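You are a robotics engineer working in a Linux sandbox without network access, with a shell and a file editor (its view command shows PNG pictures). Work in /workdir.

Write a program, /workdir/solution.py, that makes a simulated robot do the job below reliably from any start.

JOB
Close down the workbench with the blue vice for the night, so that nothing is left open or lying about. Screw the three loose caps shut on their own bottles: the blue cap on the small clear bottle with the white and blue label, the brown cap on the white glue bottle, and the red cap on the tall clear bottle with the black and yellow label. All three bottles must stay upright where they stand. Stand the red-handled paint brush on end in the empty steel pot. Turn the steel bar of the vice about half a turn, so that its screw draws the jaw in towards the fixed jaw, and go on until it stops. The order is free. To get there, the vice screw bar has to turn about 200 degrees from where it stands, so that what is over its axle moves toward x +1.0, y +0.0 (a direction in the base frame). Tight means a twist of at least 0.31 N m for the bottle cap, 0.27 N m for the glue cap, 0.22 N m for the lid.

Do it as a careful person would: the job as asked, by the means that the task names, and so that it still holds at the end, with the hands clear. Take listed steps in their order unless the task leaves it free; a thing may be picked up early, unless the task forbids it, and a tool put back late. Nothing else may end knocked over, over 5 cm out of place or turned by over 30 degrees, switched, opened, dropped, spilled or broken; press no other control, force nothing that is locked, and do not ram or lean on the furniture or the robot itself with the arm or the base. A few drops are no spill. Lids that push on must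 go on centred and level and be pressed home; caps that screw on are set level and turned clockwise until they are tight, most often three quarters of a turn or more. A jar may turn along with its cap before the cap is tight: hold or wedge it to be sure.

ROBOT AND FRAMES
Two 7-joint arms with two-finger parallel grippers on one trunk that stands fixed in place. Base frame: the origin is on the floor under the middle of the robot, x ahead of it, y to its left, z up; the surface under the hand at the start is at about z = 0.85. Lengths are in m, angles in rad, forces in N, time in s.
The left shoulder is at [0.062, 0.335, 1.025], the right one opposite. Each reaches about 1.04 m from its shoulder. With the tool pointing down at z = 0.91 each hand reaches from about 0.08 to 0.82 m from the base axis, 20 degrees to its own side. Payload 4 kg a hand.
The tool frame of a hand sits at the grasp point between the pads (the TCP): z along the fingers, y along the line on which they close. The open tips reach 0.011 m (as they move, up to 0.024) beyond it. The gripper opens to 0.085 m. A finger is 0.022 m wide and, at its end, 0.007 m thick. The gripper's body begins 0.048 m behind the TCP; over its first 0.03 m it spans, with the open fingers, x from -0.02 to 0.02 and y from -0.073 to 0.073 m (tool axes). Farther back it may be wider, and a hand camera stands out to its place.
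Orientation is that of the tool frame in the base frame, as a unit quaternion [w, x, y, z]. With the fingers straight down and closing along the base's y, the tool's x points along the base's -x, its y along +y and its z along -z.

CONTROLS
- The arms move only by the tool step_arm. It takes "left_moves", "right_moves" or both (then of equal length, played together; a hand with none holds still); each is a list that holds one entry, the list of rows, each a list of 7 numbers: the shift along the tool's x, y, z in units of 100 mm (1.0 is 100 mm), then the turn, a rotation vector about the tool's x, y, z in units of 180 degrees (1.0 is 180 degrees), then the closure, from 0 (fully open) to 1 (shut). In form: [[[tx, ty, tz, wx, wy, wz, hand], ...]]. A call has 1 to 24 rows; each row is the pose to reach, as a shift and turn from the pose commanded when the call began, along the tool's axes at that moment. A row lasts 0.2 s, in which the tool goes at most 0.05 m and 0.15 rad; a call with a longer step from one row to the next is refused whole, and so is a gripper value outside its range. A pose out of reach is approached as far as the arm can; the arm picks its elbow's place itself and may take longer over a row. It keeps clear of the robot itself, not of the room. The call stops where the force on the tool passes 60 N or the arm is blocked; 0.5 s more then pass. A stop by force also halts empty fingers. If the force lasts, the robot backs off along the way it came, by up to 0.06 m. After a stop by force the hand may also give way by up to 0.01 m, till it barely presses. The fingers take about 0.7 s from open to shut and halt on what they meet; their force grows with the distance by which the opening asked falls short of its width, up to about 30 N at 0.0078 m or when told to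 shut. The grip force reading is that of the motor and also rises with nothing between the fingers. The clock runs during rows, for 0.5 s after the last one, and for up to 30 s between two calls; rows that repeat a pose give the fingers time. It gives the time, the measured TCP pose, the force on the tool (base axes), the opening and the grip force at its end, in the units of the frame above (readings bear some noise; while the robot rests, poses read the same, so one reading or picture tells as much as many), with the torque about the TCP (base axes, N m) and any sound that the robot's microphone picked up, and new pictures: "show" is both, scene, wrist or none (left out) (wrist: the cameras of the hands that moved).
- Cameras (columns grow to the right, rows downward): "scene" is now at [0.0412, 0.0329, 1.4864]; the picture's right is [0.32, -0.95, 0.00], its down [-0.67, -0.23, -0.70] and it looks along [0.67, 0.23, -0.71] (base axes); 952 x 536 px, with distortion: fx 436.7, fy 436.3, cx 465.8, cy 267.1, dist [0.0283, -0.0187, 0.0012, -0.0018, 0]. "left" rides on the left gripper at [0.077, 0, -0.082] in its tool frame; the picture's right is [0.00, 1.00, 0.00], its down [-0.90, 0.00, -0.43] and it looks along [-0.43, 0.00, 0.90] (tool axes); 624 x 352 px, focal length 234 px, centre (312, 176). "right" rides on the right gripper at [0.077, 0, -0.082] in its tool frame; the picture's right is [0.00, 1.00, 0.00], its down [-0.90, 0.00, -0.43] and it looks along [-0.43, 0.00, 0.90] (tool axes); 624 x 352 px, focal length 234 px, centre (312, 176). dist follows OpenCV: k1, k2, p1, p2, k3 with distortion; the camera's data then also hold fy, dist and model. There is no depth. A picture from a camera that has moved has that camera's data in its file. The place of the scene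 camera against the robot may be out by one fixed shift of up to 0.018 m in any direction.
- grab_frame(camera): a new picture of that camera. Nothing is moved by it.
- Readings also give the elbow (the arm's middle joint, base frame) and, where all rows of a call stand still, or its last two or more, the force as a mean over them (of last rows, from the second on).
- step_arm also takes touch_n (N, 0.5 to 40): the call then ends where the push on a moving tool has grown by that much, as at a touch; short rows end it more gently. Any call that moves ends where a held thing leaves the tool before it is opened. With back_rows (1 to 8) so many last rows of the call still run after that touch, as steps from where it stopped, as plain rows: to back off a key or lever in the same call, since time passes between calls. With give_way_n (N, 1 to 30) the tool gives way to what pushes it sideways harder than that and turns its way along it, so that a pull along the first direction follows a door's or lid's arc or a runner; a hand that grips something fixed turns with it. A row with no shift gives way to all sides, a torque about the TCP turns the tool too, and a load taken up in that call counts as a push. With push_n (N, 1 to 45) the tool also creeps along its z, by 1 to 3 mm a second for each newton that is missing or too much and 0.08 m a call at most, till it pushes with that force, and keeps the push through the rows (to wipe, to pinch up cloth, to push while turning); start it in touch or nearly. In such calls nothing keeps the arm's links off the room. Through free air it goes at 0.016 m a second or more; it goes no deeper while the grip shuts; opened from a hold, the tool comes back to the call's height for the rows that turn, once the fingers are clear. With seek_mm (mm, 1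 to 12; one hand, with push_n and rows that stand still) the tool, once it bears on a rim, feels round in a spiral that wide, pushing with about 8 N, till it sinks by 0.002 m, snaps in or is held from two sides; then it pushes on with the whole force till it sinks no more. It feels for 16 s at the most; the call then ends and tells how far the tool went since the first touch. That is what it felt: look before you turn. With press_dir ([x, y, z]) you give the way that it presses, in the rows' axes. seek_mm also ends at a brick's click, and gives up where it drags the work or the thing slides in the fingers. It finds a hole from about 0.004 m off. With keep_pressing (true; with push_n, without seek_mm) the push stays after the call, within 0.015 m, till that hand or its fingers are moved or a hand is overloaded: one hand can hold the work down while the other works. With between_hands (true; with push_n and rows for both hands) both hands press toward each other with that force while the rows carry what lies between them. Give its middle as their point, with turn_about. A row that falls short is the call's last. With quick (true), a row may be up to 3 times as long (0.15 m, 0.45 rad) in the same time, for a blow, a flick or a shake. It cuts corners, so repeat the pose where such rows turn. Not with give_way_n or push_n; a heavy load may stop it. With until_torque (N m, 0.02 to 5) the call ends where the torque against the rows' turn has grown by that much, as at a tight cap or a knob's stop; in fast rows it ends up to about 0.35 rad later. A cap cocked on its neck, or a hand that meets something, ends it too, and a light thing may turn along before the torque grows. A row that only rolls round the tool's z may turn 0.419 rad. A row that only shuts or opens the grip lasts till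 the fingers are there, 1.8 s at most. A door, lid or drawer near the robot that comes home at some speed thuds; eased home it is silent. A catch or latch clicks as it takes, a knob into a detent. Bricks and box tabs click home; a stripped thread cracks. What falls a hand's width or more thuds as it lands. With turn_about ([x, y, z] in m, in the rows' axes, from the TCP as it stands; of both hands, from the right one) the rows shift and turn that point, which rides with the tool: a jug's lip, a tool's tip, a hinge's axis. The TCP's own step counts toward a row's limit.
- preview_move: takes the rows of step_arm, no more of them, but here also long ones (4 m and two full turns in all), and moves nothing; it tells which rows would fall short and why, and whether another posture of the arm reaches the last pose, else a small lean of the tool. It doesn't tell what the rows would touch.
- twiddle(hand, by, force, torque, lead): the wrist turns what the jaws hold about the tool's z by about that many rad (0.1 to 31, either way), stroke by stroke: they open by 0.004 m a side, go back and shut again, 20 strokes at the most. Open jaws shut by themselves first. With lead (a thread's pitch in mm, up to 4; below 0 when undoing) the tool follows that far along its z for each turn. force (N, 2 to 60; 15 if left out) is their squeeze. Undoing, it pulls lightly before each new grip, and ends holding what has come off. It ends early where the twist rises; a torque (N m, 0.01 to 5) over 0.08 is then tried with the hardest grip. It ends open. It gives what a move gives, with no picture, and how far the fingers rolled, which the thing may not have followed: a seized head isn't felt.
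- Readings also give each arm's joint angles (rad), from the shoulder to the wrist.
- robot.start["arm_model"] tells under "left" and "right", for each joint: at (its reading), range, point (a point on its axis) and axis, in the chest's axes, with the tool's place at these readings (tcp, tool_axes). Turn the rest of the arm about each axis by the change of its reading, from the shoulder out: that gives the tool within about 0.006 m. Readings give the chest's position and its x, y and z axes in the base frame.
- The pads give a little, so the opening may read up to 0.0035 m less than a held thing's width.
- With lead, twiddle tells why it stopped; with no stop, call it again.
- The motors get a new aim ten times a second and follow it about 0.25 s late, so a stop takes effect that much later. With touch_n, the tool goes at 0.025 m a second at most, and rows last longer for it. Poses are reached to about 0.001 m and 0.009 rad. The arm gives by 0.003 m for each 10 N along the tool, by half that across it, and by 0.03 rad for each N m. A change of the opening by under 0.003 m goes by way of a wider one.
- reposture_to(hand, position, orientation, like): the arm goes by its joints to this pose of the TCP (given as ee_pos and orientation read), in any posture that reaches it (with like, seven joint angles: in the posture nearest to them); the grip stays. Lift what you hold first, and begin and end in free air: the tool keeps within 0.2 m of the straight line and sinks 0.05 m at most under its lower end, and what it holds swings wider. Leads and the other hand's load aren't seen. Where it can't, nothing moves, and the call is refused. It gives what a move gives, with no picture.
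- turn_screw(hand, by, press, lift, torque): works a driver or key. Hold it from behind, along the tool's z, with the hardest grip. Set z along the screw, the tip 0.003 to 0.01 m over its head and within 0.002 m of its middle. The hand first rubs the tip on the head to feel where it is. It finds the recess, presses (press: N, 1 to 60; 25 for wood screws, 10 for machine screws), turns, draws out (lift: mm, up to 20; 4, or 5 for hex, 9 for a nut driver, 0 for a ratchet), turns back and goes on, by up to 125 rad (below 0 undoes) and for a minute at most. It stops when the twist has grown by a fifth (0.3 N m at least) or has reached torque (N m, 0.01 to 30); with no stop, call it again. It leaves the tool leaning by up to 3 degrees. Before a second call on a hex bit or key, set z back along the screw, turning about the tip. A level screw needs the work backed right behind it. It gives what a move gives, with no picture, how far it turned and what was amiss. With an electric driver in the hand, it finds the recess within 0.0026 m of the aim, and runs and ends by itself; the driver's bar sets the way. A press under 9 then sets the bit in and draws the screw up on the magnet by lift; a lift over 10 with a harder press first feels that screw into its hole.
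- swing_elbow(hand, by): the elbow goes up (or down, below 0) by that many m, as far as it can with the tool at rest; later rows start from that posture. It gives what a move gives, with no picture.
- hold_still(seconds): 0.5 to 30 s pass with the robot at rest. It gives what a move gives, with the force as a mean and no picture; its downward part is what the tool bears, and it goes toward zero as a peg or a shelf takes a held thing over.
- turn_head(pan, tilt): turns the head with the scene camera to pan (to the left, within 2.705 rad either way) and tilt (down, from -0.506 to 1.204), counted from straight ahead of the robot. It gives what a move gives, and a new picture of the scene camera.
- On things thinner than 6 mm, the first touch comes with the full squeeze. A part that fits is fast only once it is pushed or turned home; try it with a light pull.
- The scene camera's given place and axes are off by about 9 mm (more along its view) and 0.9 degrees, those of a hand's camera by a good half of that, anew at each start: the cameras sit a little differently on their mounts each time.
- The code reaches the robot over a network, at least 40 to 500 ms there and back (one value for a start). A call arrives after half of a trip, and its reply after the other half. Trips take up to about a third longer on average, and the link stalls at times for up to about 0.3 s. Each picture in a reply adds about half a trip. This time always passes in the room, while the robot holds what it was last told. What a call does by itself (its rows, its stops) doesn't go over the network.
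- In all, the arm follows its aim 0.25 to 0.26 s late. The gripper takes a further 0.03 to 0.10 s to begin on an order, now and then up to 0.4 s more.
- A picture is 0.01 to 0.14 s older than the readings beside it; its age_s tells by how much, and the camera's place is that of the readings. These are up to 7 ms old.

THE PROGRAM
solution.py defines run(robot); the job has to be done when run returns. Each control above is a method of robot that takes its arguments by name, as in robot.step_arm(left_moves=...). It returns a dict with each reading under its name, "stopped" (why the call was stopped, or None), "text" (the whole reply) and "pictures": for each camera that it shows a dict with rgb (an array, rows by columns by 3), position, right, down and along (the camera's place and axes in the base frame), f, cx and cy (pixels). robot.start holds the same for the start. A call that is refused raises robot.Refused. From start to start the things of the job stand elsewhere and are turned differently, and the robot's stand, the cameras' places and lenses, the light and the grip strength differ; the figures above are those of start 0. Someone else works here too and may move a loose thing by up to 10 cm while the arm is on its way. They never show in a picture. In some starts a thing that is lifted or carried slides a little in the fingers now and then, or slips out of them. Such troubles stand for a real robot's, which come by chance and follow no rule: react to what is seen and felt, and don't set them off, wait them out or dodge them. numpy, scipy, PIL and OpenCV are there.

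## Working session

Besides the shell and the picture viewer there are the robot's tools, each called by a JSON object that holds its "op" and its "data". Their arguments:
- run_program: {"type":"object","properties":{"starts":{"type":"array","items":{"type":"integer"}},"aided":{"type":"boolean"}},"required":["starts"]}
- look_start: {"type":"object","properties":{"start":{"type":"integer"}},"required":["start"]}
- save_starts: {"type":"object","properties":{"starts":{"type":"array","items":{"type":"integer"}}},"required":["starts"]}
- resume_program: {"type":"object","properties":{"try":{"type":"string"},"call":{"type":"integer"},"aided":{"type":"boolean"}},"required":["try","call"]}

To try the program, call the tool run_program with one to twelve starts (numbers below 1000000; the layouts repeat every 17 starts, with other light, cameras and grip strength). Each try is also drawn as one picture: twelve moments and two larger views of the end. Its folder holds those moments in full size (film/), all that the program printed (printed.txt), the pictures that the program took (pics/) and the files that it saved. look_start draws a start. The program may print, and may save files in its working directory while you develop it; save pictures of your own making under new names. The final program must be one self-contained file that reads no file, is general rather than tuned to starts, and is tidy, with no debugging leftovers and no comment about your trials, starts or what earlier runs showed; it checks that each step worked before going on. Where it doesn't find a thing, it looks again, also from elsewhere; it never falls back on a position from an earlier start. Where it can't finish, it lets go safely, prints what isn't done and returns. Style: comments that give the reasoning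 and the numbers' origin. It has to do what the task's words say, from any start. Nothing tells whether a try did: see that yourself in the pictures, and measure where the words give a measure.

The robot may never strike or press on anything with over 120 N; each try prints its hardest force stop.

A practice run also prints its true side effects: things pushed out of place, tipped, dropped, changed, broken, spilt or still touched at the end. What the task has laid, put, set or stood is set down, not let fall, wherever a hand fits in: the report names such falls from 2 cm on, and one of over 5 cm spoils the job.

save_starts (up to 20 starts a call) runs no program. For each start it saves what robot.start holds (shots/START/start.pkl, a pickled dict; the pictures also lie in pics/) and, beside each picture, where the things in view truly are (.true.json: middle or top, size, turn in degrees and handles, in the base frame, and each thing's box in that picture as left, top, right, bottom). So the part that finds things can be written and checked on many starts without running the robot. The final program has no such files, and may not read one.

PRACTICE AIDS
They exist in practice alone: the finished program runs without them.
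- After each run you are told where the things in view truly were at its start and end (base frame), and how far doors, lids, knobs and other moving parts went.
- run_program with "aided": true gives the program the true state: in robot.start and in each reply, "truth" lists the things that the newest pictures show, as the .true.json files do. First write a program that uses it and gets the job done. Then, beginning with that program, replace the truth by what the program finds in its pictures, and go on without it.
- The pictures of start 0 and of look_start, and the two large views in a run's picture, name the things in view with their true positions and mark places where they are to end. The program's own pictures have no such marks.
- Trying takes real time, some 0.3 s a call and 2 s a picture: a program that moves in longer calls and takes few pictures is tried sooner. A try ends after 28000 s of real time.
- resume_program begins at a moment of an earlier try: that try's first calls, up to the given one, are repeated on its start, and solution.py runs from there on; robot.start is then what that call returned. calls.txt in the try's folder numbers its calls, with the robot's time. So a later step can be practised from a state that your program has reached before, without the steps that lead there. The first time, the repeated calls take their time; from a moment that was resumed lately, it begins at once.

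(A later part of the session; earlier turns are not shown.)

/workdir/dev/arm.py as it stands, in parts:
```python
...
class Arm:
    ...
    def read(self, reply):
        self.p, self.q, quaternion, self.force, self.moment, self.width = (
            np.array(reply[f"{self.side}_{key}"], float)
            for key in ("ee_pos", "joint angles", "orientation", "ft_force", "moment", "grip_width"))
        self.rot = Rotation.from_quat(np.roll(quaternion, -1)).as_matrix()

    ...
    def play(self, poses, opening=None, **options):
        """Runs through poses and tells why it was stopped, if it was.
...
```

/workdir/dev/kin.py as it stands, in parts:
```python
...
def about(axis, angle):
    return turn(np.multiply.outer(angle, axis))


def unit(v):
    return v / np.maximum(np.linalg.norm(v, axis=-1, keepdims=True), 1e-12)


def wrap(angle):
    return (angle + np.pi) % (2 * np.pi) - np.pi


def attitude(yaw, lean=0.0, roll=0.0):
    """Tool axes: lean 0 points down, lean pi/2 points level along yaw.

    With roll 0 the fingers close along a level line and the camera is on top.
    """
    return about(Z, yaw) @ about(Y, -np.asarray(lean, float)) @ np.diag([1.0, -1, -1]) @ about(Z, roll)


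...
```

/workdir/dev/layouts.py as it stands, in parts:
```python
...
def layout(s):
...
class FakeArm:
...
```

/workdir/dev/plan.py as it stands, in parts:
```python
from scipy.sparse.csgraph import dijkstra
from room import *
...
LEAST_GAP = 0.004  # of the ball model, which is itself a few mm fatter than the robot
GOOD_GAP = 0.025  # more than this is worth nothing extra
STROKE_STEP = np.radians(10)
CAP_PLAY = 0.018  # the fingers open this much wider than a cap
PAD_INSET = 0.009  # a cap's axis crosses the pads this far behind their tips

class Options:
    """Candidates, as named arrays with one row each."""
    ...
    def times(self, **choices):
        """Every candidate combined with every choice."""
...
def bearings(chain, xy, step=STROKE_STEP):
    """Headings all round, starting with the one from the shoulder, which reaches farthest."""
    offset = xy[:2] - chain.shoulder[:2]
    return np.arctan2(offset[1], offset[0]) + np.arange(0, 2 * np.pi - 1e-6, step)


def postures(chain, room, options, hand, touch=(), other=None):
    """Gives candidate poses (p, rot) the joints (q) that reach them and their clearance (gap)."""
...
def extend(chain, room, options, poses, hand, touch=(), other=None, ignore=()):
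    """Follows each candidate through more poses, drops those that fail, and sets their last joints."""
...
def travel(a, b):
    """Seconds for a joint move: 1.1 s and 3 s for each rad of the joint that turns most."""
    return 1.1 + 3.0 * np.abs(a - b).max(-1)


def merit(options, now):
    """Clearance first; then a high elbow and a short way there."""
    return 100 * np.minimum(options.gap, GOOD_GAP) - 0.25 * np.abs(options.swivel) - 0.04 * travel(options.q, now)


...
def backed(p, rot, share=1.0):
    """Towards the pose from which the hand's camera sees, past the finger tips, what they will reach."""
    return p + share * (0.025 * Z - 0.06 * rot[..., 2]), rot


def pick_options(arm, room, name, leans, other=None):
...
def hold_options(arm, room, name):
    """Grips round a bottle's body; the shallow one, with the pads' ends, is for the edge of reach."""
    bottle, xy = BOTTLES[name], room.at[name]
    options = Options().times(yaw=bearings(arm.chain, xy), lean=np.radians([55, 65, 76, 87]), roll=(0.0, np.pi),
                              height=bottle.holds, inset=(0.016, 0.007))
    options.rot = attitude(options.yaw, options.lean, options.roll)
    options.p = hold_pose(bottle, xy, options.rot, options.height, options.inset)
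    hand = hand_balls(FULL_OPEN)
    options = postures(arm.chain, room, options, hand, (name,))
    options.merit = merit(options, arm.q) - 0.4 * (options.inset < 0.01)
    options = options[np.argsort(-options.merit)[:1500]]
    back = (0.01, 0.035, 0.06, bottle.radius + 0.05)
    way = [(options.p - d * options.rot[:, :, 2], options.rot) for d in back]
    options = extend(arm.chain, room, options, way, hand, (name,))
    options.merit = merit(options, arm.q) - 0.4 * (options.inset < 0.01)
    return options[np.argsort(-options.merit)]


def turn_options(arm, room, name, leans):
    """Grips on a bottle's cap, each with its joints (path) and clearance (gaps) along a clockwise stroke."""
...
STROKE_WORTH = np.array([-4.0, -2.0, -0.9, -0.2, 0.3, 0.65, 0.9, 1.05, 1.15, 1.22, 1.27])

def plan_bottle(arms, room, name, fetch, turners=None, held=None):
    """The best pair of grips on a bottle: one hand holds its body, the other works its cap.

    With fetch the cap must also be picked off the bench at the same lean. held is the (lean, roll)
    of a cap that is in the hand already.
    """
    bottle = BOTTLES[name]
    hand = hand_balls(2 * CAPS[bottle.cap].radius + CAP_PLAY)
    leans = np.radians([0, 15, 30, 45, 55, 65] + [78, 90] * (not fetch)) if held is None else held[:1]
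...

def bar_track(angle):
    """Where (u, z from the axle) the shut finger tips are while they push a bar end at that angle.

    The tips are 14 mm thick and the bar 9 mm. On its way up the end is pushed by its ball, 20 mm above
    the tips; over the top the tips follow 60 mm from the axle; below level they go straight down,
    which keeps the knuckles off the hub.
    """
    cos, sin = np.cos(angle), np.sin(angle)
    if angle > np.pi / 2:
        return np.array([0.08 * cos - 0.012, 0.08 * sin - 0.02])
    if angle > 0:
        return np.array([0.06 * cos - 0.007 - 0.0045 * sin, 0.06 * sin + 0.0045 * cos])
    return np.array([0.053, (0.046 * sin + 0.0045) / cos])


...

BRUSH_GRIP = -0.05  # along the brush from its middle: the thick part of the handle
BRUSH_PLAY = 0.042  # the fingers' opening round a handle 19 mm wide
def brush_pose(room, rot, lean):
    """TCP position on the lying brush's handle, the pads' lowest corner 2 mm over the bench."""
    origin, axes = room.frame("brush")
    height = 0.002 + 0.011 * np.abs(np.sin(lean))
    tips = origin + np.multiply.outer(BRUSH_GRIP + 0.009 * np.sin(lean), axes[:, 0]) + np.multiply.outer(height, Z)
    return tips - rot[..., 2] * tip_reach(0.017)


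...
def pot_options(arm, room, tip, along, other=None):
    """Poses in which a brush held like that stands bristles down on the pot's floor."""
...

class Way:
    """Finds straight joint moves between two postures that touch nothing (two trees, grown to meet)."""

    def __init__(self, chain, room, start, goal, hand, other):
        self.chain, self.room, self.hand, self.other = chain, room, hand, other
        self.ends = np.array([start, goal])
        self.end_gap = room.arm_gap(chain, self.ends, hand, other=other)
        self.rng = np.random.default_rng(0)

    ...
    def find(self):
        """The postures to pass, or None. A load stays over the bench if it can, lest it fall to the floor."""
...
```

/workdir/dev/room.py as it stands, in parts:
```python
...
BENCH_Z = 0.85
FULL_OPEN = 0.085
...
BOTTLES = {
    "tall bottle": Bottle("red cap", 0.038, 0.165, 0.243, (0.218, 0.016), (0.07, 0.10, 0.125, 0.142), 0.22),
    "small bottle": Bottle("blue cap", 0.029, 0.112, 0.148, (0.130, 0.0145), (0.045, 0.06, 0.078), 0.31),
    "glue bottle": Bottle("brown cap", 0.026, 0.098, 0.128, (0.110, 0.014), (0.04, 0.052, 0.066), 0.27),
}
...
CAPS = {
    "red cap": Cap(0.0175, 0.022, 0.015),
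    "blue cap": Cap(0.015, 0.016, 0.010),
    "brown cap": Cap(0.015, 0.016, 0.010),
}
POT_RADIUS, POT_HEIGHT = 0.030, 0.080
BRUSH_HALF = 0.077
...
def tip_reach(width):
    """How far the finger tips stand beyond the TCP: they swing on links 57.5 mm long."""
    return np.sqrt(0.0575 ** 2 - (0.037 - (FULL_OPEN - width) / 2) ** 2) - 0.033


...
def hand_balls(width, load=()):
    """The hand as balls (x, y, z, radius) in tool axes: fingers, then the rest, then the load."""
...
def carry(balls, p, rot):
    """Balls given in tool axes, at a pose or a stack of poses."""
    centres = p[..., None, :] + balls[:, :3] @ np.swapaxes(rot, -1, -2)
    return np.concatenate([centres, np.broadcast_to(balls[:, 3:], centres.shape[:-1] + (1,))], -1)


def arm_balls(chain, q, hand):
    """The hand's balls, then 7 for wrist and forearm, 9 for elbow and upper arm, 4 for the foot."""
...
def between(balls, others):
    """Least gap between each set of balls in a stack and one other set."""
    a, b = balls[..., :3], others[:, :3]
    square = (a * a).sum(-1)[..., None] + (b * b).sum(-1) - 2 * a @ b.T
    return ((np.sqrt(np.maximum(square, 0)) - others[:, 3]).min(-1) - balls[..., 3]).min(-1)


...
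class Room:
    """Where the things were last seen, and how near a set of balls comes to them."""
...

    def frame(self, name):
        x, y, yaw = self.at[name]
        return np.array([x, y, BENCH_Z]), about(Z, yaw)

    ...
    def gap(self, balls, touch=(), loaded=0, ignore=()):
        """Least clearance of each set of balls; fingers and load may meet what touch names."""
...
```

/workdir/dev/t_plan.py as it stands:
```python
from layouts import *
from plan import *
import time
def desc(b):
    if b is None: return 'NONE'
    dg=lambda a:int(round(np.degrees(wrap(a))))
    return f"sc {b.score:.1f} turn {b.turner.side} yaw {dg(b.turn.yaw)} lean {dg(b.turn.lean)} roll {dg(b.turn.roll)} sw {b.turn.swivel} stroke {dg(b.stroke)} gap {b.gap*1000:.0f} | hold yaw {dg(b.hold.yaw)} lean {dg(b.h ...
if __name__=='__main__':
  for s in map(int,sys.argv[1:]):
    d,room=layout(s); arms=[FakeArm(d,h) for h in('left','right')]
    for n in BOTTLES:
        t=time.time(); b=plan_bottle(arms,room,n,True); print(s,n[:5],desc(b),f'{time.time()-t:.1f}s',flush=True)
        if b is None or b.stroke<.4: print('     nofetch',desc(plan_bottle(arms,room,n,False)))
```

```bash
cd /workdir/dev; cat > t2.py <<'E'
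from t_plan import *
for s in (4,5,13,16,14):
    d,room=layout(s); arms=[FakeArm(d,h) for h in('left','right')]
    for c in CAPS: room.at.pop(c)
    origin, axes = room.frame("brush"); hand, touch = hand_balls(BRUSH_PLAY), ("brush", "bench")
    print(s,room.at['brush'],room.at['pot'])
    for arm in arms:
        options = Options().times(lean=np.radians([-45,-30,-15, 0, 12, 24, 36, 48, 60]), roll=(0.0, np.pi))
        options.rot = attitude(room.at["brush"][2] + 0 * options.lean, options.lean, options.roll)
        options.p = brush_pose(room, options.rot, options.lean)
        if arm is arms[0]: print('  handgap',room.gap(carry(hand,options.p,options.rot),touch)*1000)
        o = postures(arm.chain, room, options, hand, touch)
        o2 = extend(arm.chain, room, o, [backed(o.p, o.rot, share) for share in (0.4, 0.8, 1.2)], hand, touch)
        f=lambda o:sorted({(int(round(np.degrees(l))),int(r)) for l,r in zip(o.lean,o.roll)})
        print('  ',arm.side,f(o),f(o2))
        print('     pot',[len(pot_options(arm,room,(origin + axes @ (BRUSH_HALF, 0, 0.006) - p) @ rot, axes[:, 0] @ rot)) for p,rot in zip(options.p,options.rot)])
E
python3 t2.py
```

```text
4 [ 0.861  0.14  -3.002] [0.706 0.213]
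  handgap [ 10.025  37.908  42.02   43.862  45.925  45.925  35.336  24.422  18.94    7.193   4.903 -14.634 -12.448 -40.104 -33.581 -56.896 -57.574 -60.421]
   left [(-45, 0), (-45, 3), (-30, 0), (-30, 3)] [(-45, 0), (-45, 3), (-30, 0), (-30, 3)]
     pot [0, 0, 0, 0, 0, 0, 4, 4, 36, 45, 63, 64, 62, 63, 67, 68, 70, 71]
   right [] []
     pot [0, 0, 0, 0, 0, 0, 19, 19, 60, 61, 61, 62, 62, 63, 41, 43, 0, 0]
5 [0.566 0.116 0.122] [0.723 0.014]
  handgap [ -2.994  -2.994  -5.211  -5.211  -8.226  -8.226  -8.04   -8.04   -7.621  -7.621  -6.982 -17.634 -15.448 -20.257 -32.326 -17.326 -37.13  -37.13 ]
   left [] []
     pot [0, 0, 0, 0, 0, 0, 5, 18, 27, 43, 60, 79, 82, 83, 78, 79, 57, 58]
   right [] []
     pot [0, 0, 0, 0, 11, 15, 30, 37, 42, 58, 67, 85, 84, 85, 61, 62, 57, 58]
13 [0.501 0.044 1.606] [0.62 0.02]
  handgap [  5.649   5.649   5.619   5.619  -5.685  -5.685 -19.382 -19.382 -19.497 -19.497 -15.264 -15.264  -2.341  -2.341  -8.189  -8.189 -19.289 -19.289]
   left [(-45, 0), (-45, 3), (-30, 0), (-30, 3)] [(-45, 0), (-45, 3), (-30, 0), (-30, 3)]
     pot [0, 0, 0, 0, 0, 0, 0, 0, 23, 35, 51, 76, 68, 81, 83, 84, 91, 92]
   right [(-45, 0), (-45, 3), (-30, 0), (-30, 3)] [(-30, 0), (-30, 3)]
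     pot [0, 0, 0, 0, 12, 12, 25, 25, 34, 51, 59, 84, 71, 84, 83, 84, 88, 89]
16 [ 0.81  -0.065  1.745] [0.719 0.004]
  handgap [-3.499  9.024 11.923 28.612 23.764 45.925 45.05  45.05  45.987 45.987 45.029 45.029 42.271 42.271 38.241 38.241 32.754 32.754]
   left [] []
     pot [0, 0, 0, 0, 0, 0, 0, 0, 16, 38, 34, 56, 50, 71, 73, 74, 57, 58]
   right [] []
     pot [0, 0, 0, 0, 0, 15, 23, 25, 34, 55, 64, 85, 84, 85, 78, 79, 58, 59]
14 [ 0.67  -0.004  2.147] [0.899 0.097]
  handgap [10.025 37.908 42.02  43.862 45.925 45.925 45.05  45.05  45.987 45.987 45.029 45.029 42.271 42.271 37.003 37.003 29.551 29.551]
   left [(-45, 0), (-45, 3), (-30, 0), (-30, 3), (-15, 0), (-15, 3)] [(-45, 0), (-45, 3), (-30, 0), (-30, 3), (-15, 0), (-15, 3)]
     pot [0, 0, 0, 0, 0, 0, 24, 29, 28, 35, 35, 43, 26, 35, 21, 23, 0, 0]
   right [(-45, 0), (-45, 3), (-30, 0), (-30, 3), (-15, 0), (-15, 3), (0, 0), (0, 3), (12, 0), (12, 3)] [(-45, 0), (-45, 3), (-30, 0), (-30, 3), (-15, 0), (-15, 3)]
     pot [0, 0, 0, 0, 0, 10, 39, 40, 42, 43, 44, 45, 22, 23, 0, 0, 0, 0]
```

```bash
cd /workdir/dev; python3 - <<'E'
s=open('plan.py').read()
s=s.replace('''GOOD_GAP = 0.025  # more than this is worth nothing extra
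''','')
s=s.replace('''def merit(options, now):
    """Clearance first; then a high elbow and a short way there."""
    return 100 * np.minimum(options.gap, GOOD_GAP) - 0.25''','''def safety(gap):
    """What a clearance is worth: things are known to about 2 mm, so the first centimetre counts most."""
    return 3.0 * (1 - np.exp(-np.maximum(gap, 0) / 0.009))


def merit(options, now):
    """Clearance first; then a high elbow and a short way there."""
    return safety(options.gap) - 0.25''')
s=s.replace('''    options.merit = merit(options, arm.q) - 0.4 * (options.inset < 0.01)
    options = options[np.argsort(-options.merit)[:1500]]''','''    options.flaws = 0.6 * (options.inset < 0.01) + 0.3 * np.abs(wrap(options.yaw - bearings(arm.chain, xy)[0]))
    options = options[np.argsort(options.flaws - merit(options, arm.q))[:1500]]''')
s=s.replace("options.merit = merit(options, arm.q) - 0.4 * (options.inset < 0.01)","options.merit = merit(options, arm.q) - options.flaws")
a=s.index('def plan_bottle('); b=s.index('def bar_track(')
s=s[:a]+'''def plan_bottle(arms, room, name, fetch=False, turner=None, grip=None):
    """The best pair of grips on a bottle: one hand holds its body, the other works its cap.

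    With fetch the cap must also be picked off the bench at the same lean. grip is the (lean, roll)
    of a cap that the turner holds already.
    """
    bottle, found = BOTTLES[name], []
    hand, open_hand = hand_balls(2 * CAPS[bottle.cap].radius + CAP_PLAY), hand_balls(FULL_OPEN)
    for turner in [turner] if turner else arms:
        holder = arms[arms[0] is turner]
        turns = turn_options(turner, room, name, grip[:1] if grip else CAP_LEANS)
        turns = turns[turns.roll == grip[1]] if grip else turns
        turns.worth = -0.5 * turns.lean - 0.25 * np.abs(turns.swivel) - 0.02 * travel(turns.q, turner.q)
        if fetch and len(turns):
            picks = pick_options(turner, room, bottle.cap, np.unique(turns.lean))
            alike = (turns.lean[:, None] == picks.lean) & (turns.roll[:, None] == picks.roll)
            ease = safety(picks.gap) - 0.04 * travel(turns.q[:, None], picks.q)
            turns.worth += np.where(alike, ease, -np.inf).max(1, initial=-np.inf)
            turns = turns[np.isfinite(turns.worth)]
        if not len(turns):
            continue
        turns = turns[np.argsort(-(safety(turns.gaps) + STROKE_WORTH).max(1) - turns.worth)[:160]]
        balls = arm_balls(turner.chain, np.concatenate([turns.end[:, None], turns.path], 1), hand)
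        holds = hold_options(holder, room, name)
        # One posture for each pose is enough, or the list would be the same few poses over again.
        poses = np.column_stack([holds.yaw, holds.lean, holds.roll, holds.height])
        holds = holds[np.sort(np.unique(poses, axis=0, return_index=True)[1])]
        rank = np.arange(len(holds))
        for k in rank[(rank < 15) | (rank % (len(holds) // 45 + 1) == 0)]:
            hold = holds[k]
            apart = between(balls, arm_balls(holder.chain, hold.q, open_hand))
            apart[:, 0] = np.minimum(apart[:, 0], between(balls[:, 0], arm_balls(holder.chain, hold.end, open_hand)))
            gaps = np.minimum(turns.gaps, np.minimum.accumulate(apart, 1)[:, 1:] - 0.008)
            score = np.where(gaps > LEAST_GAP, safety(gaps) + STROKE_WORTH + turns.worth[:, None], -np.inf)[:, 1:]
            row, steps = np.unravel_index(score.argmax(), score.shape)
            if np.isfinite(score[row, steps]):
                found.append(Options(score=score[row, steps] + hold.merit, holder=holder, hold=hold, turner=turner,
                                     turn=turns[row], stroke=(steps + 1) * STROKE_STEP, gap=gaps[row, steps + 1]))
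    for plan in sorted(found, key=lambda plan: -plan.score)[:6]:
        waiting = arm_balls(plan.turner.chain, plan.turn.end, hand)
        if Way(plan.holder.chain, room, plan.holder.q, plan.hold.end, open_hand, waiting).find() is not None:
            return plan
    return None


'''+s[b:]
s=s.replace("PAD_INSET = 0.009","CAP_LEANS = np.radians([0, 15, 28, 38, 47, 56, 65])  # any flatter and the hand lies on the bench at a pick\nPAD_INSET = 0.009")
a=s.index('BRUSH_GRIP = '); b=s.index('class Way')
s=s[:a]+'''# Where the brush can be gripped, along it from its middle, and how wide it is there: the thick part
# of the handle, its waist, and the ferrule.
BRUSH_GRIPS = np.array([(-0.052, 0.018), (-0.028, 0.014), (0.025, 0.036)])


def brush_load(tip, along):
    """Balls for a held brush, from its bristles' end and its direction."""
    sizes = ((0.012, 0.019), (0.034, 0.019), (0.056, 0.019), (0.08, 0.011), (0.1, 0.01), (0.12, 0.011), (0.145, 0.011))
    return np.array([(*tip - back * along, radius) for back, radius in sizes])


def brush_opening(grip, skew):
    """Pads 22 mm wide need more room when they stand askew; 22 mm more are play."""
    return BRUSH_GRIPS[grip, 1] / np.cos(skew) + 0.022 * np.abs(np.tan(skew)) + 0.022


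def brush_pose(place, grip, skew, lean, roll):
    """The tool on a brush that lies at place (x, y, yaw), the pads' lowest corner 2 mm over the bench."""
    rot = attitude(place[2] + skew, lean, roll)
    along = about(Z, place[2] + skew)[..., 0]
    tips = np.append(place[:2], BENCH_Z) + np.multiply.outer(BRUSH_GRIPS[grip, 0], about(Z, place[2])[:, 0])
    tips = tips + 0.009 * np.sin(lean)[..., None] * along + (0.002 + 0.011 * np.abs(np.sin(lean)))[..., None] * Z
    return tips - rot[..., 2] * tip_reach(BRUSH_GRIPS[grip, 1])[..., None], rot


def brush_in_hand(grip, lean, roll):
    """The bristles' end and the brush's direction in tool axes, as a grip ought to leave them."""
    p, rot = brush_pose(np.zeros(3), grip, 0.0, lean, roll)
    return (np.array([BRUSH_HALF, 0, BENCH_Z + 0.006]) - p) @ rot, X @ rot


def pot_options(arm, room, tip, along, other=None):
    """Poses in which a brush held like that stands bristles down on the pot's floor; best first."""
    xy = room.at["pot"]
    options = Options().times(yaw=bearings(arm.chain, xy, 1.5 * STROKE_STEP))
    level = unit(Z - along * along[2])  # the part of the tool's z that ends up level
    options.rot = about(Z, options.yaw) @ np.array([level, np.cross(-along, level), -along])
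    options.p = np.append(xy, BENCH_Z + 0.003) - options.rot @ tip
    hand = hand_balls(0.05)
    options = postures(arm.chain, room, options, hand, other=other)
    way = [(options.p - back * options.rot[:, :, 2], options.rot) for back in (0.035, 0.07)]
    options = extend(arm.chain, room, options, way, hand, other=other)
    way = [(options.p + rise * Z, options.rot) for rise in (0.03, 0.06, 0.09, POT_HEIGHT + 0.035)]
    options = extend(arm.chain, room, options, way, hand, other=other)
    return options[np.argsort(-merit(options, arm.q))]


def brush_options(arm, room, grip, skew, leans):
    place, touch = room.at["brush"], ("brush", "bench")
    hand = hand_balls(brush_opening(grip, skew))
    options = Options().times(grip=[grip], skew=[skew], lean=leans, roll=(0.0, np.pi))
    options.p, options.rot = brush_pose(place, options.grip, options.skew, options.lean, options.roll)
    options = postures(arm.chain, room, options, hand, touch)
    way = [backed(options.p, options.rot, share) for share in (0.4, 0.8, 1.2)]
    return extend(arm.chain, room, options, way, hand, touch)


def plan_brush(arms, room):
    """The best grip on the lying brush, and whether the hand can take it to the pot like that.

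    Where the brush lies across the edge of reach, the pads come askew and turn it as they shut.
    """
    best, onward = None, {}
    origin, axes = room.frame("brush")
    for arm, grip, skew in product(arms, range(len(BRUSH_GRIPS)), (0.0, -0.3, 0.3, -0.55, 0.55)):
        pivot = origin + axes @ (BRUSH_GRIPS[grip, 0], 0, 0.008)
        swept = np.array([brush_load(pivot + (BRUSH_HALF - BRUSH_GRIPS[grip, 0]) * along, along)
                          for along in about(Z, np.linspace(0.4, 1, 4) * skew) @ axes[:, 0]])
        if skew and room.gap(swept, ignore=("brush", "bench")).min() < 0:
            continue
        picks = brush_options(arm, room, grip, skew, np.radians([-45, -30, -15, 0, 12, 24, 36, 48]))
        for k, worth in enumerate(merit(picks, arm.q)):
            pick = picks[k]
            key = (arm, grip, pick.lean, pick.roll)
            if key not in onward:
                onward[key] = pot_options(arm, room, *brush_in_hand(*key[1:]))
            stands = onward[key]
            # Upright pads hold more of the thin handle; with roll pi the camera ends on top and sees the pot.
            worth += 0.5 * (pick.roll > 0) - 0.6 * abs(pick.lean - 0.25) - 2.5 * abs(skew) - 0.3 * grip
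            worth += (safety(stands.gap) - 0.08 * travel(pick.end, stands.end)).max(initial=-3.0)
            if best is None or worth > best.worth:
                best = Options(worth=worth, arm=arm, pick=pick, direct=len(stands) > 0)
    return best


def free_spots(room, name):
    """Places on the bench for laying a thing aside, the emptiest first."""
    origin, axes = room.frame("vice")
    u, v = np.meshgrid(np.arange(-0.04, 0.5, 0.04), np.arange(0.14, 0.56, 0.04))
    points = origin + np.column_stack([u.ravel(), v.ravel(), np.full(u.size, 0.01)]) @ axes.T
    gaps = room.gap(np.column_stack([points, np.zeros(len(points))])[:, None], ignore=(name, "bench"))
    worth = np.minimum(gaps, 0.11) - 0.1 * np.linalg.norm(points[:, :2] - (0.45, 0.12), axis=1)
    return [points[k, :2] for k in np.argsort(-worth) if gaps[k] > 0.045]


'''+s[b:]
s=s.replace("from scipy.sparse","from itertools import product\nfrom scipy.sparse")
open('plan.py','w').write(s)
s=open('room.py').read()
s=s.replace('''    def frame(self, name):''','''    def changed(self, name, place):
        """The same room with one thing somewhere else."""
        room = Room()
        room.at, room.brush_in_pot = {**self.at, name: np.asarray(place)}, self.brush_in_pot
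        return room

    def frame(self, name):''')
open('room.py','w').write(s)
E
cat > t2.py <<'E'
from t_plan import *
for s in map(int,sys.argv[1:]):
    d,room=layout(s); arms=[FakeArm(d,h) for h in('left','right')]
    for a in arms: a.q=np.array([0.15 if a.side == "left" else -0.3, -0.3, 0, 1.2, 0, 1.5, 0])
    for n in list(BOTTLES)[::-1]:
        t=time.time(); b=plan_bottle(arms,room,n,True); print(s,n[:5],desc(b),f'{time.time()-t:.1f}s',flush=True)
        if b is None: print('     nofetch',desc(plan_bottle(arms,room,n,False)))
        room.at.pop(BOTTLES[n].cap)
    t=time.time(); b=plan_brush(arms,room)
    print(s,'brush',b and f"{b.worth:.1f} {b.arm.side} grip {b.pick.grip} skew {b.pick.skew} lean {np.degrees(b.pick.lean):.0f} roll {b.pick.roll:.0f} gap {b.pick.gap*1000:.0f} direct {b.direct}",round(time.time()-t,1))
E
(python3 t2.py 0 1 2 3 4 5 6 7 8 > /tmp/a.txt & python3 t2.py 9 10 11 12 13 14 15 16 > /tmp/b.txt; wait); cat /tmp/a.txt /tmp/b.txt | sed 's/turn //; s/stroke/str/; s/ sw [-0-9.]*//g'
```

```text
0 glue  sc 8.6 left yaw -152 lean 15 roll -180 str 80 gap 19 | hold yaw -13 lean 65 roll -180 h 0.066 in 0.016 gap 28 10.1s
0 small sc 9.1 left yaw -40 lean 0 roll 0 str 100 gap 25 | hold yaw 90 lean 87 roll 0 h 0.078 in 0.016 gap 22 8.7s
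0 tall  sc 7.9 left yaw 35 lean 56 roll 0 str 50 gap 36 | hold yaw 36 lean 87 roll 0 h 0.1 in 0.016 gap 21 3.5s
9 glue  sc 8.2 left yaw -94 lean 28 roll -180 str 90 gap 23 | hold yaw 42 lean 76 roll 0 h 0.066 in 0.016 gap 15 9.3s
9 small sc 8.2 left yaw 87 lean 0 roll 0 str 60 gap 17 | hold yaw 57 lean 76 roll 0 h 0.06 in 0.016 gap 22 7.5s
9 tall  sc 8.9 left yaw 24 lean 28 roll 0 str 100 gap 38 | hold yaw 66 lean 87 roll -180 h 0.142 in 0.016 gap 21 8.4sTraceback (most recent call last):
  File "/workdir/dev/t2.py", line 10, in <module>
    print(s,'brush',b and f"{b.worth:.1f} {b.arm.side} grip {b.pick.grip} skew {b.pick.skew} lean {np.degrees(b.pick.lean):.0f} roll {b.pick.roll:.0f} gap {b.pick.gap*1000:.0f} direct {b.direct}",round(time.time()-t,1))
                    ^^^^^^^^^^^^^^^^^^^^^^^^^^^^^^^^^^^^^^^^^^^^^^^^^^^^^^^^^^^^^^^^^^^^^^^^^^^^^^^^^^^^^^^^^^^^^^^^^^^^^^^^^^^^^^^^^^^^^^^^^^^^^^^^^^^^^^^^^^^^^^^^^^^^^^^^^^^^^^^^^^^^^^^^^^^^^^^
  File "/workdir/dev/plan.py", line 21, in __len__
    return len(next(iter(vars(self).values())))
TypeError: object of type 'numpy.float64' has no len()
Traceback (most recent call last):
  File "/workdir/dev/t2.py", line 10, in <module>
    print(s,'brush',b and f"{b.worth:.1f} {b.arm.side} grip {b.pick.grip} skew {b.pick.skew} lean {np.degrees(b.pick.lean):.0f} roll {b.pick.roll:.0f} gap {b.pick.gap*1000:.0f} direct {b.direct}",round(time.time()-t,1))
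                    ^^^^^^^^^^^^^^^^^^^^^^^^^^^^^^^^^^^^^^^^^^^^^^^^^^^^^^^^^^^^^^^^^^^^^^^^^^^^^^^^^^^^^^^^^^^^^^^^^^^^^^^^^^^^^^^^^^^^^^^^^^^^^^^^^^^^^^^^^^^^^^^^^^^^^^^^^^^^^^^^^^^^^^^^^^^^^^^
  File "/workdir/dev/plan.py", line 21, in __len__
    return len(next(iter(vars(self).values())))
TypeError: object of type 'numpy.float64' has no len()
```

```bash
cd /workdir/dev; python3 - <<'E'
s=open('plan.py').read()
s=s.replace("found.append(Options(score=score[row, steps] + hold.merit, holder=holder, hold=hold, turner=turner,\n                                     turn=","found.append(Plan(score=score[row, steps] + hold.merit, holder=holder, hold=hold, turner=turner,\n                                  turn=")
s=s.replace("best = Options(worth=","best = Plan(worth=")
s=s.replace("from itertools import product\n","from itertools import product\nfrom types import SimpleNamespace as Plan\n")
open('plan.py','w').write(s)
E
export OMP_NUM_THREADS=1 OPENBLAS_NUM_THREADS=1; (python3 t2.py 0 1 2 3 4 5 6 7 8 > /tmp/a.txt & python3 t2.py 9 10 11 12 13 14 15 16 > /tmp/b.txt; wait); cat /tmp/a.txt /tmp/b.txt | sed 's/turn //; s/stroke/str/; s/ sw [-0-9.]*//g; s/yaw /y/g; s/lean /l/g; s/roll /r/g; s/hold //'
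```

```text
0 glue  sc 8.6 left y-152 l15 r-180 str 80 gap 19 | y-13 l65 r-180 h 0.066 in 0.016 gap 28 10.7s
0 small sc 9.1 left y-40 l0 r0 str 100 gap 25 | y90 l87 r0 h 0.078 in 0.016 gap 22 7.6s
0 tall  sc 7.9 left y35 l56 r0 str 50 gap 36 | y36 l87 r0 h 0.1 in 0.016 gap 21 3.6s
0 brush 5.6 right grip 0 skew 0.0 l0 r3 gap 44 direct True 2.1
1 glue  sc 8.2 left y-39 l15 r0 str 70 gap 19 | y104 l76 r0 h 0.066 in 0.016 gap 15 8.3s
1 small sc 8.7 left y80 l0 r0 str 100 gap 25 | y31 l87 r0 h 0.078 in 0.016 gap 15 6.2s
1 tall  sc 8.5 left y49 l47 r0 str 70 gap 29 | y60 l87 r-180 h 0.142 in 0.016 gap 21 2.7s
1 brush 5.0 left grip 0 skew 0.0 l0 r3 gap 44 direct True 2.6
2 glue  sc 9.0 left y-61 l28 r-180 str 90 gap 21 | y71 l76 r0 h 0.066 in 0.016 gap 32 12.0s
2 small sc 8.8 left y-120 l28 r-180 str 70 gap 23 | y33 l76 r0 h 0.078 in 0.016 gap 31 9.7s
2 tall  sc 8.9 left y33 l28 r0 str 90 gap 33 | y60 l87 r0 h 0.1 in 0.016 gap 21 6.9s
2 brush 5.4 right grip 0 skew 0.0 l0 r3 gap 44 direct True 1.9
3 glue  sc 8.9 left y-87 l28 r-180 str 80 gap 25 | y51 l76 r0 h 0.066 in 0.016 gap 31 9.2s
3 small sc 8.7 left y-97 l0 r0 str 70 gap 14 | y50 l76 r0 h 0.06 in 0.016 gap 25 8.5s
3 tall  sc 7.2 left y22 l56 r0 str 60 gap 32 | y21 l87 r-180 h 0.142 in 0.007 gap 14 1.1s
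3 brush 5.9 left grip 0 skew 0.0 l12 r3 gap 45 direct True 2.6
4 glue  sc 8.2 left y-131 l15 r-180 str 90 gap 17 | y2 l65 r-180 h 0.066 in 0.016 gap 16 9.2s
4 small sc 7.6 left y83 l15 r-180 str 60 gap 8 | y63 l87 r0 h 0.078 in 0.016 gap 19 3.7s
4 tall  sc 7.7 left y51 l47 r0 str 70 gap 22 | y22 l87 r0 h 0.125 in 0.016 gap 13 2.8s
4 brush -0.2 left grip 0 skew 0.0 l-30 r3 gap 43 direct False 0.6
5 glue  sc 8.7 left y-98 l15 r-180 str 80 gap 17 | y44 l76 r0 h 0.066 in 0.016 gap 31 7.5s
5 small sc 7.5 left y78 l15 r0 str 60 gap 7 | y69 l65 r-180 h 0.078 in 0.016 gap 22 3.2s
5 tall  sc 8.6 left y29 l38 r0 str 60 gap 35 | y29 l87 r-180 h 0.142 in 0.016 gap 21 4.0s
5 brush 4.2 right grip 1 skew 0.0 l0 r3 gap 13 direct True 1.5
6 glue  sc 8.1 left y-125 l15 r-180 str 70 gap 19 | y18 l76 r0 h 0.066 in 0.016 gap 31 10.0s
6 small sc 8.6 left y-51 l15 r0 str 70 gap 19 | y92 l76 r0 h 0.078 in 0.016 gap 26 7.8s
6 tall  sc 9.0 left y50 l28 r0 str 100 gap 34 | y65 l87 r-180 h 0.142 in 0.016 gap 21 4.7s
6 brush 5.9 left grip 0 skew 0.0 l12 r3 gap 45 direct True 1.7
7 glue  sc 8.3 left y-61 l0 r0 str 80 gap 24 | y70 l87 r0 h 0.066 in 0.016 gap 11 7.6s
7 small sc 8.9 left y-115 l15 r-180 str 100 gap 31 | y20 l87 r0 h 0.078 in 0.016 gap 22 12.5s
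7 tall  sc 8.5 left y80 l28 r-180 str 60 gap 30 | y83 l87 r0 h 0.125 in 0.016 gap 21 5.1s
7 brush 5.3 right grip 0 skew 0.0 l-15 r3 gap 25 direct True 3.3
8 glue  sc 9.5 right y35 l0 r0 str 100 gap 37 | y-66 l87 r-180 h 0.066 in 0.016 gap 38 12.1s
8 small sc 8.1 right y23 l15 r0 str 60 gap 12 | y-5 l65 r-180 h 0.078 in 0.016 gap 22 9.8s
8 tall  sc 8.1 left y28 l56 r0 str 50 gap 30 | y30 l87 r0 h 0.1 in 0.016 gap 21 4.0s
8 brush 5.6 right grip 0 skew 0.0 l12 r3 gap 27 direct True 2.4
9 glue  sc 8.2 left y-94 l28 r-180 str 90 gap 23 | y42 l76 r0 h 0.066 in 0.016 gap 15 10.4s
9 small sc 8.2 left y87 l0 r0 str 60 gap 17 | y57 l76 r0 h 0.06 in 0.016 gap 22 7.1s
9 tall  sc 8.9 left y24 l28 r0 str 100 gap 38 | y66 l87 r-180 h 0.142 in 0.016 gap 21 7.9s
9 brush 5.9 right grip 0 skew 0.0 l12 r3 gap 45 direct True 3.3
10 glue  sc 8.1 left y-60 l0 r0 str 70 gap 24 | y71 l87 r0 h 0.066 in 0.016 gap 9 4.2s
10 small sc 8.8 left y63 l0 r0 str 70 gap 18 | y30 l65 r-180 h 0.078 in 0.016 gap 22 7.1s
10 tall  sc 7.7 left y99 l47 r0 str 60 gap 20 | y67 l65 r-180 h 0.125 in 0.016 gap 13 2.1s
10 brush 5.8 left grip 0 skew 0.0 l12 r3 gap 42 direct True 1.8
11 glue  sc 8.5 left y-141 l15 r-180 str 70 gap 19 | y1 l76 r0 h 0.066 in 0.016 gap 31 10.5s
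11 small sc 8.8 left y-55 l0 r0 str 70 gap 18 | y88 l65 r-180 h 0.078 in 0.016 gap 22 9.0s
11 tall  sc 8.5 left y40 l38 r0 str 60 gap 38 | y51 l87 r-180 h 0.142 in 0.016 gap 21 2.4s
11 brush 4.6 right grip 1 skew 0.0 l0 r3 gap 23 direct True 1.1
12 glue  sc 9.0 left y-90 l28 r-180 str 80 gap 26 | y50 l76 r0 h 0.066 in 0.016 gap 31 9.5s
12 small sc 9.1 left y-54 l0 r0 str 90 gap 27 | y83 l87 r0 h 0.078 in 0.016 gap 22 8.0s
12 tall  sc 8.6 left y36 l38 r0 str 60 gap 38 | y49 l87 r0 h 0.1 in 0.016 gap 21 6.8s
12 brush 5.7 left grip 0 skew 0.0 l24 r3 gap 33 direct True 4.4
13 glue  sc 8.8 left y-67 l28 r-180 str 90 gap 22 | y70 l76 r0 h 0.066 in 0.016 gap 31 9.0s
13 small sc 8.8 left y-66 l0 r0 str 80 gap 16 | y72 l65 r-180 h 0.078 in 0.016 gap 22 8.4s
13 tall  sc 8.6 left y39 l38 r0 str 70 gap 25 | y41 l87 r0 h 0.125 in 0.016 gap 21 4.0s
13 brush 2.7 right grip 1 skew 0.0 l-15 r3 gap 6 direct True 0.5
14 glue  sc 7.6 left y40 l15 r0 str 70 gap 21 | y7 l87 r0 h 0.066 in 0.016 gap 8 6.7s
14 small sc 8.7 left y51 l15 r0 str 80 gap 21 | y11 l87 r0 h 0.078 in 0.016 gap 22 11.1s
14 tall  sc 8.2 left y12 l47 r0 str 50 gap 24 | y33 l87 r0 h 0.125 in 0.016 gap 21 2.4s
14 brush 5.0 right grip 0 skew 0.0 l-15 r3 gap 45 direct True 2.2
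15 glue  sc 8.4 left y-41 l0 r0 str 100 gap 31 | y4 l76 r-180 h 0.04 in 0.016 gap 11 11.9s
15 small sc 9.1 left y-49 l0 r0 str 100 gap 25 | y81 l87 r0 h 0.078 in 0.016 gap 22 8.3s
15 tall  sc 5.6 left y84 l47 r0 str 50 gap 7 | y44 l65 r-180 h 0.142 in 0.016 gap 6 0.7s
15 brush 5.9 right grip 0 skew 0.0 l12 r3 gap 43 direct True 1.9
16 glue  sc 8.6 left y-148 l15 r-180 str 80 gap 17 | y-6 l76 r0 h 0.066 in 0.016 gap 31 12.6s
16 small sc 8.3 left y28 l15 r0 str 80 gap 20 | y-9 l87 r0 h 0.078 in 0.016 gap 22 12.8s
16 tall  NONE 0.8s
     nofetch sc 5.5 left y13 l47 r0 str 60 gap 38 | y68 l76 r-180 h 0.125 in 0.016 gap 18
16 brush 4.2 right grip 0 skew -0.55 l36 r3 gap 43 direct True 1.3
```

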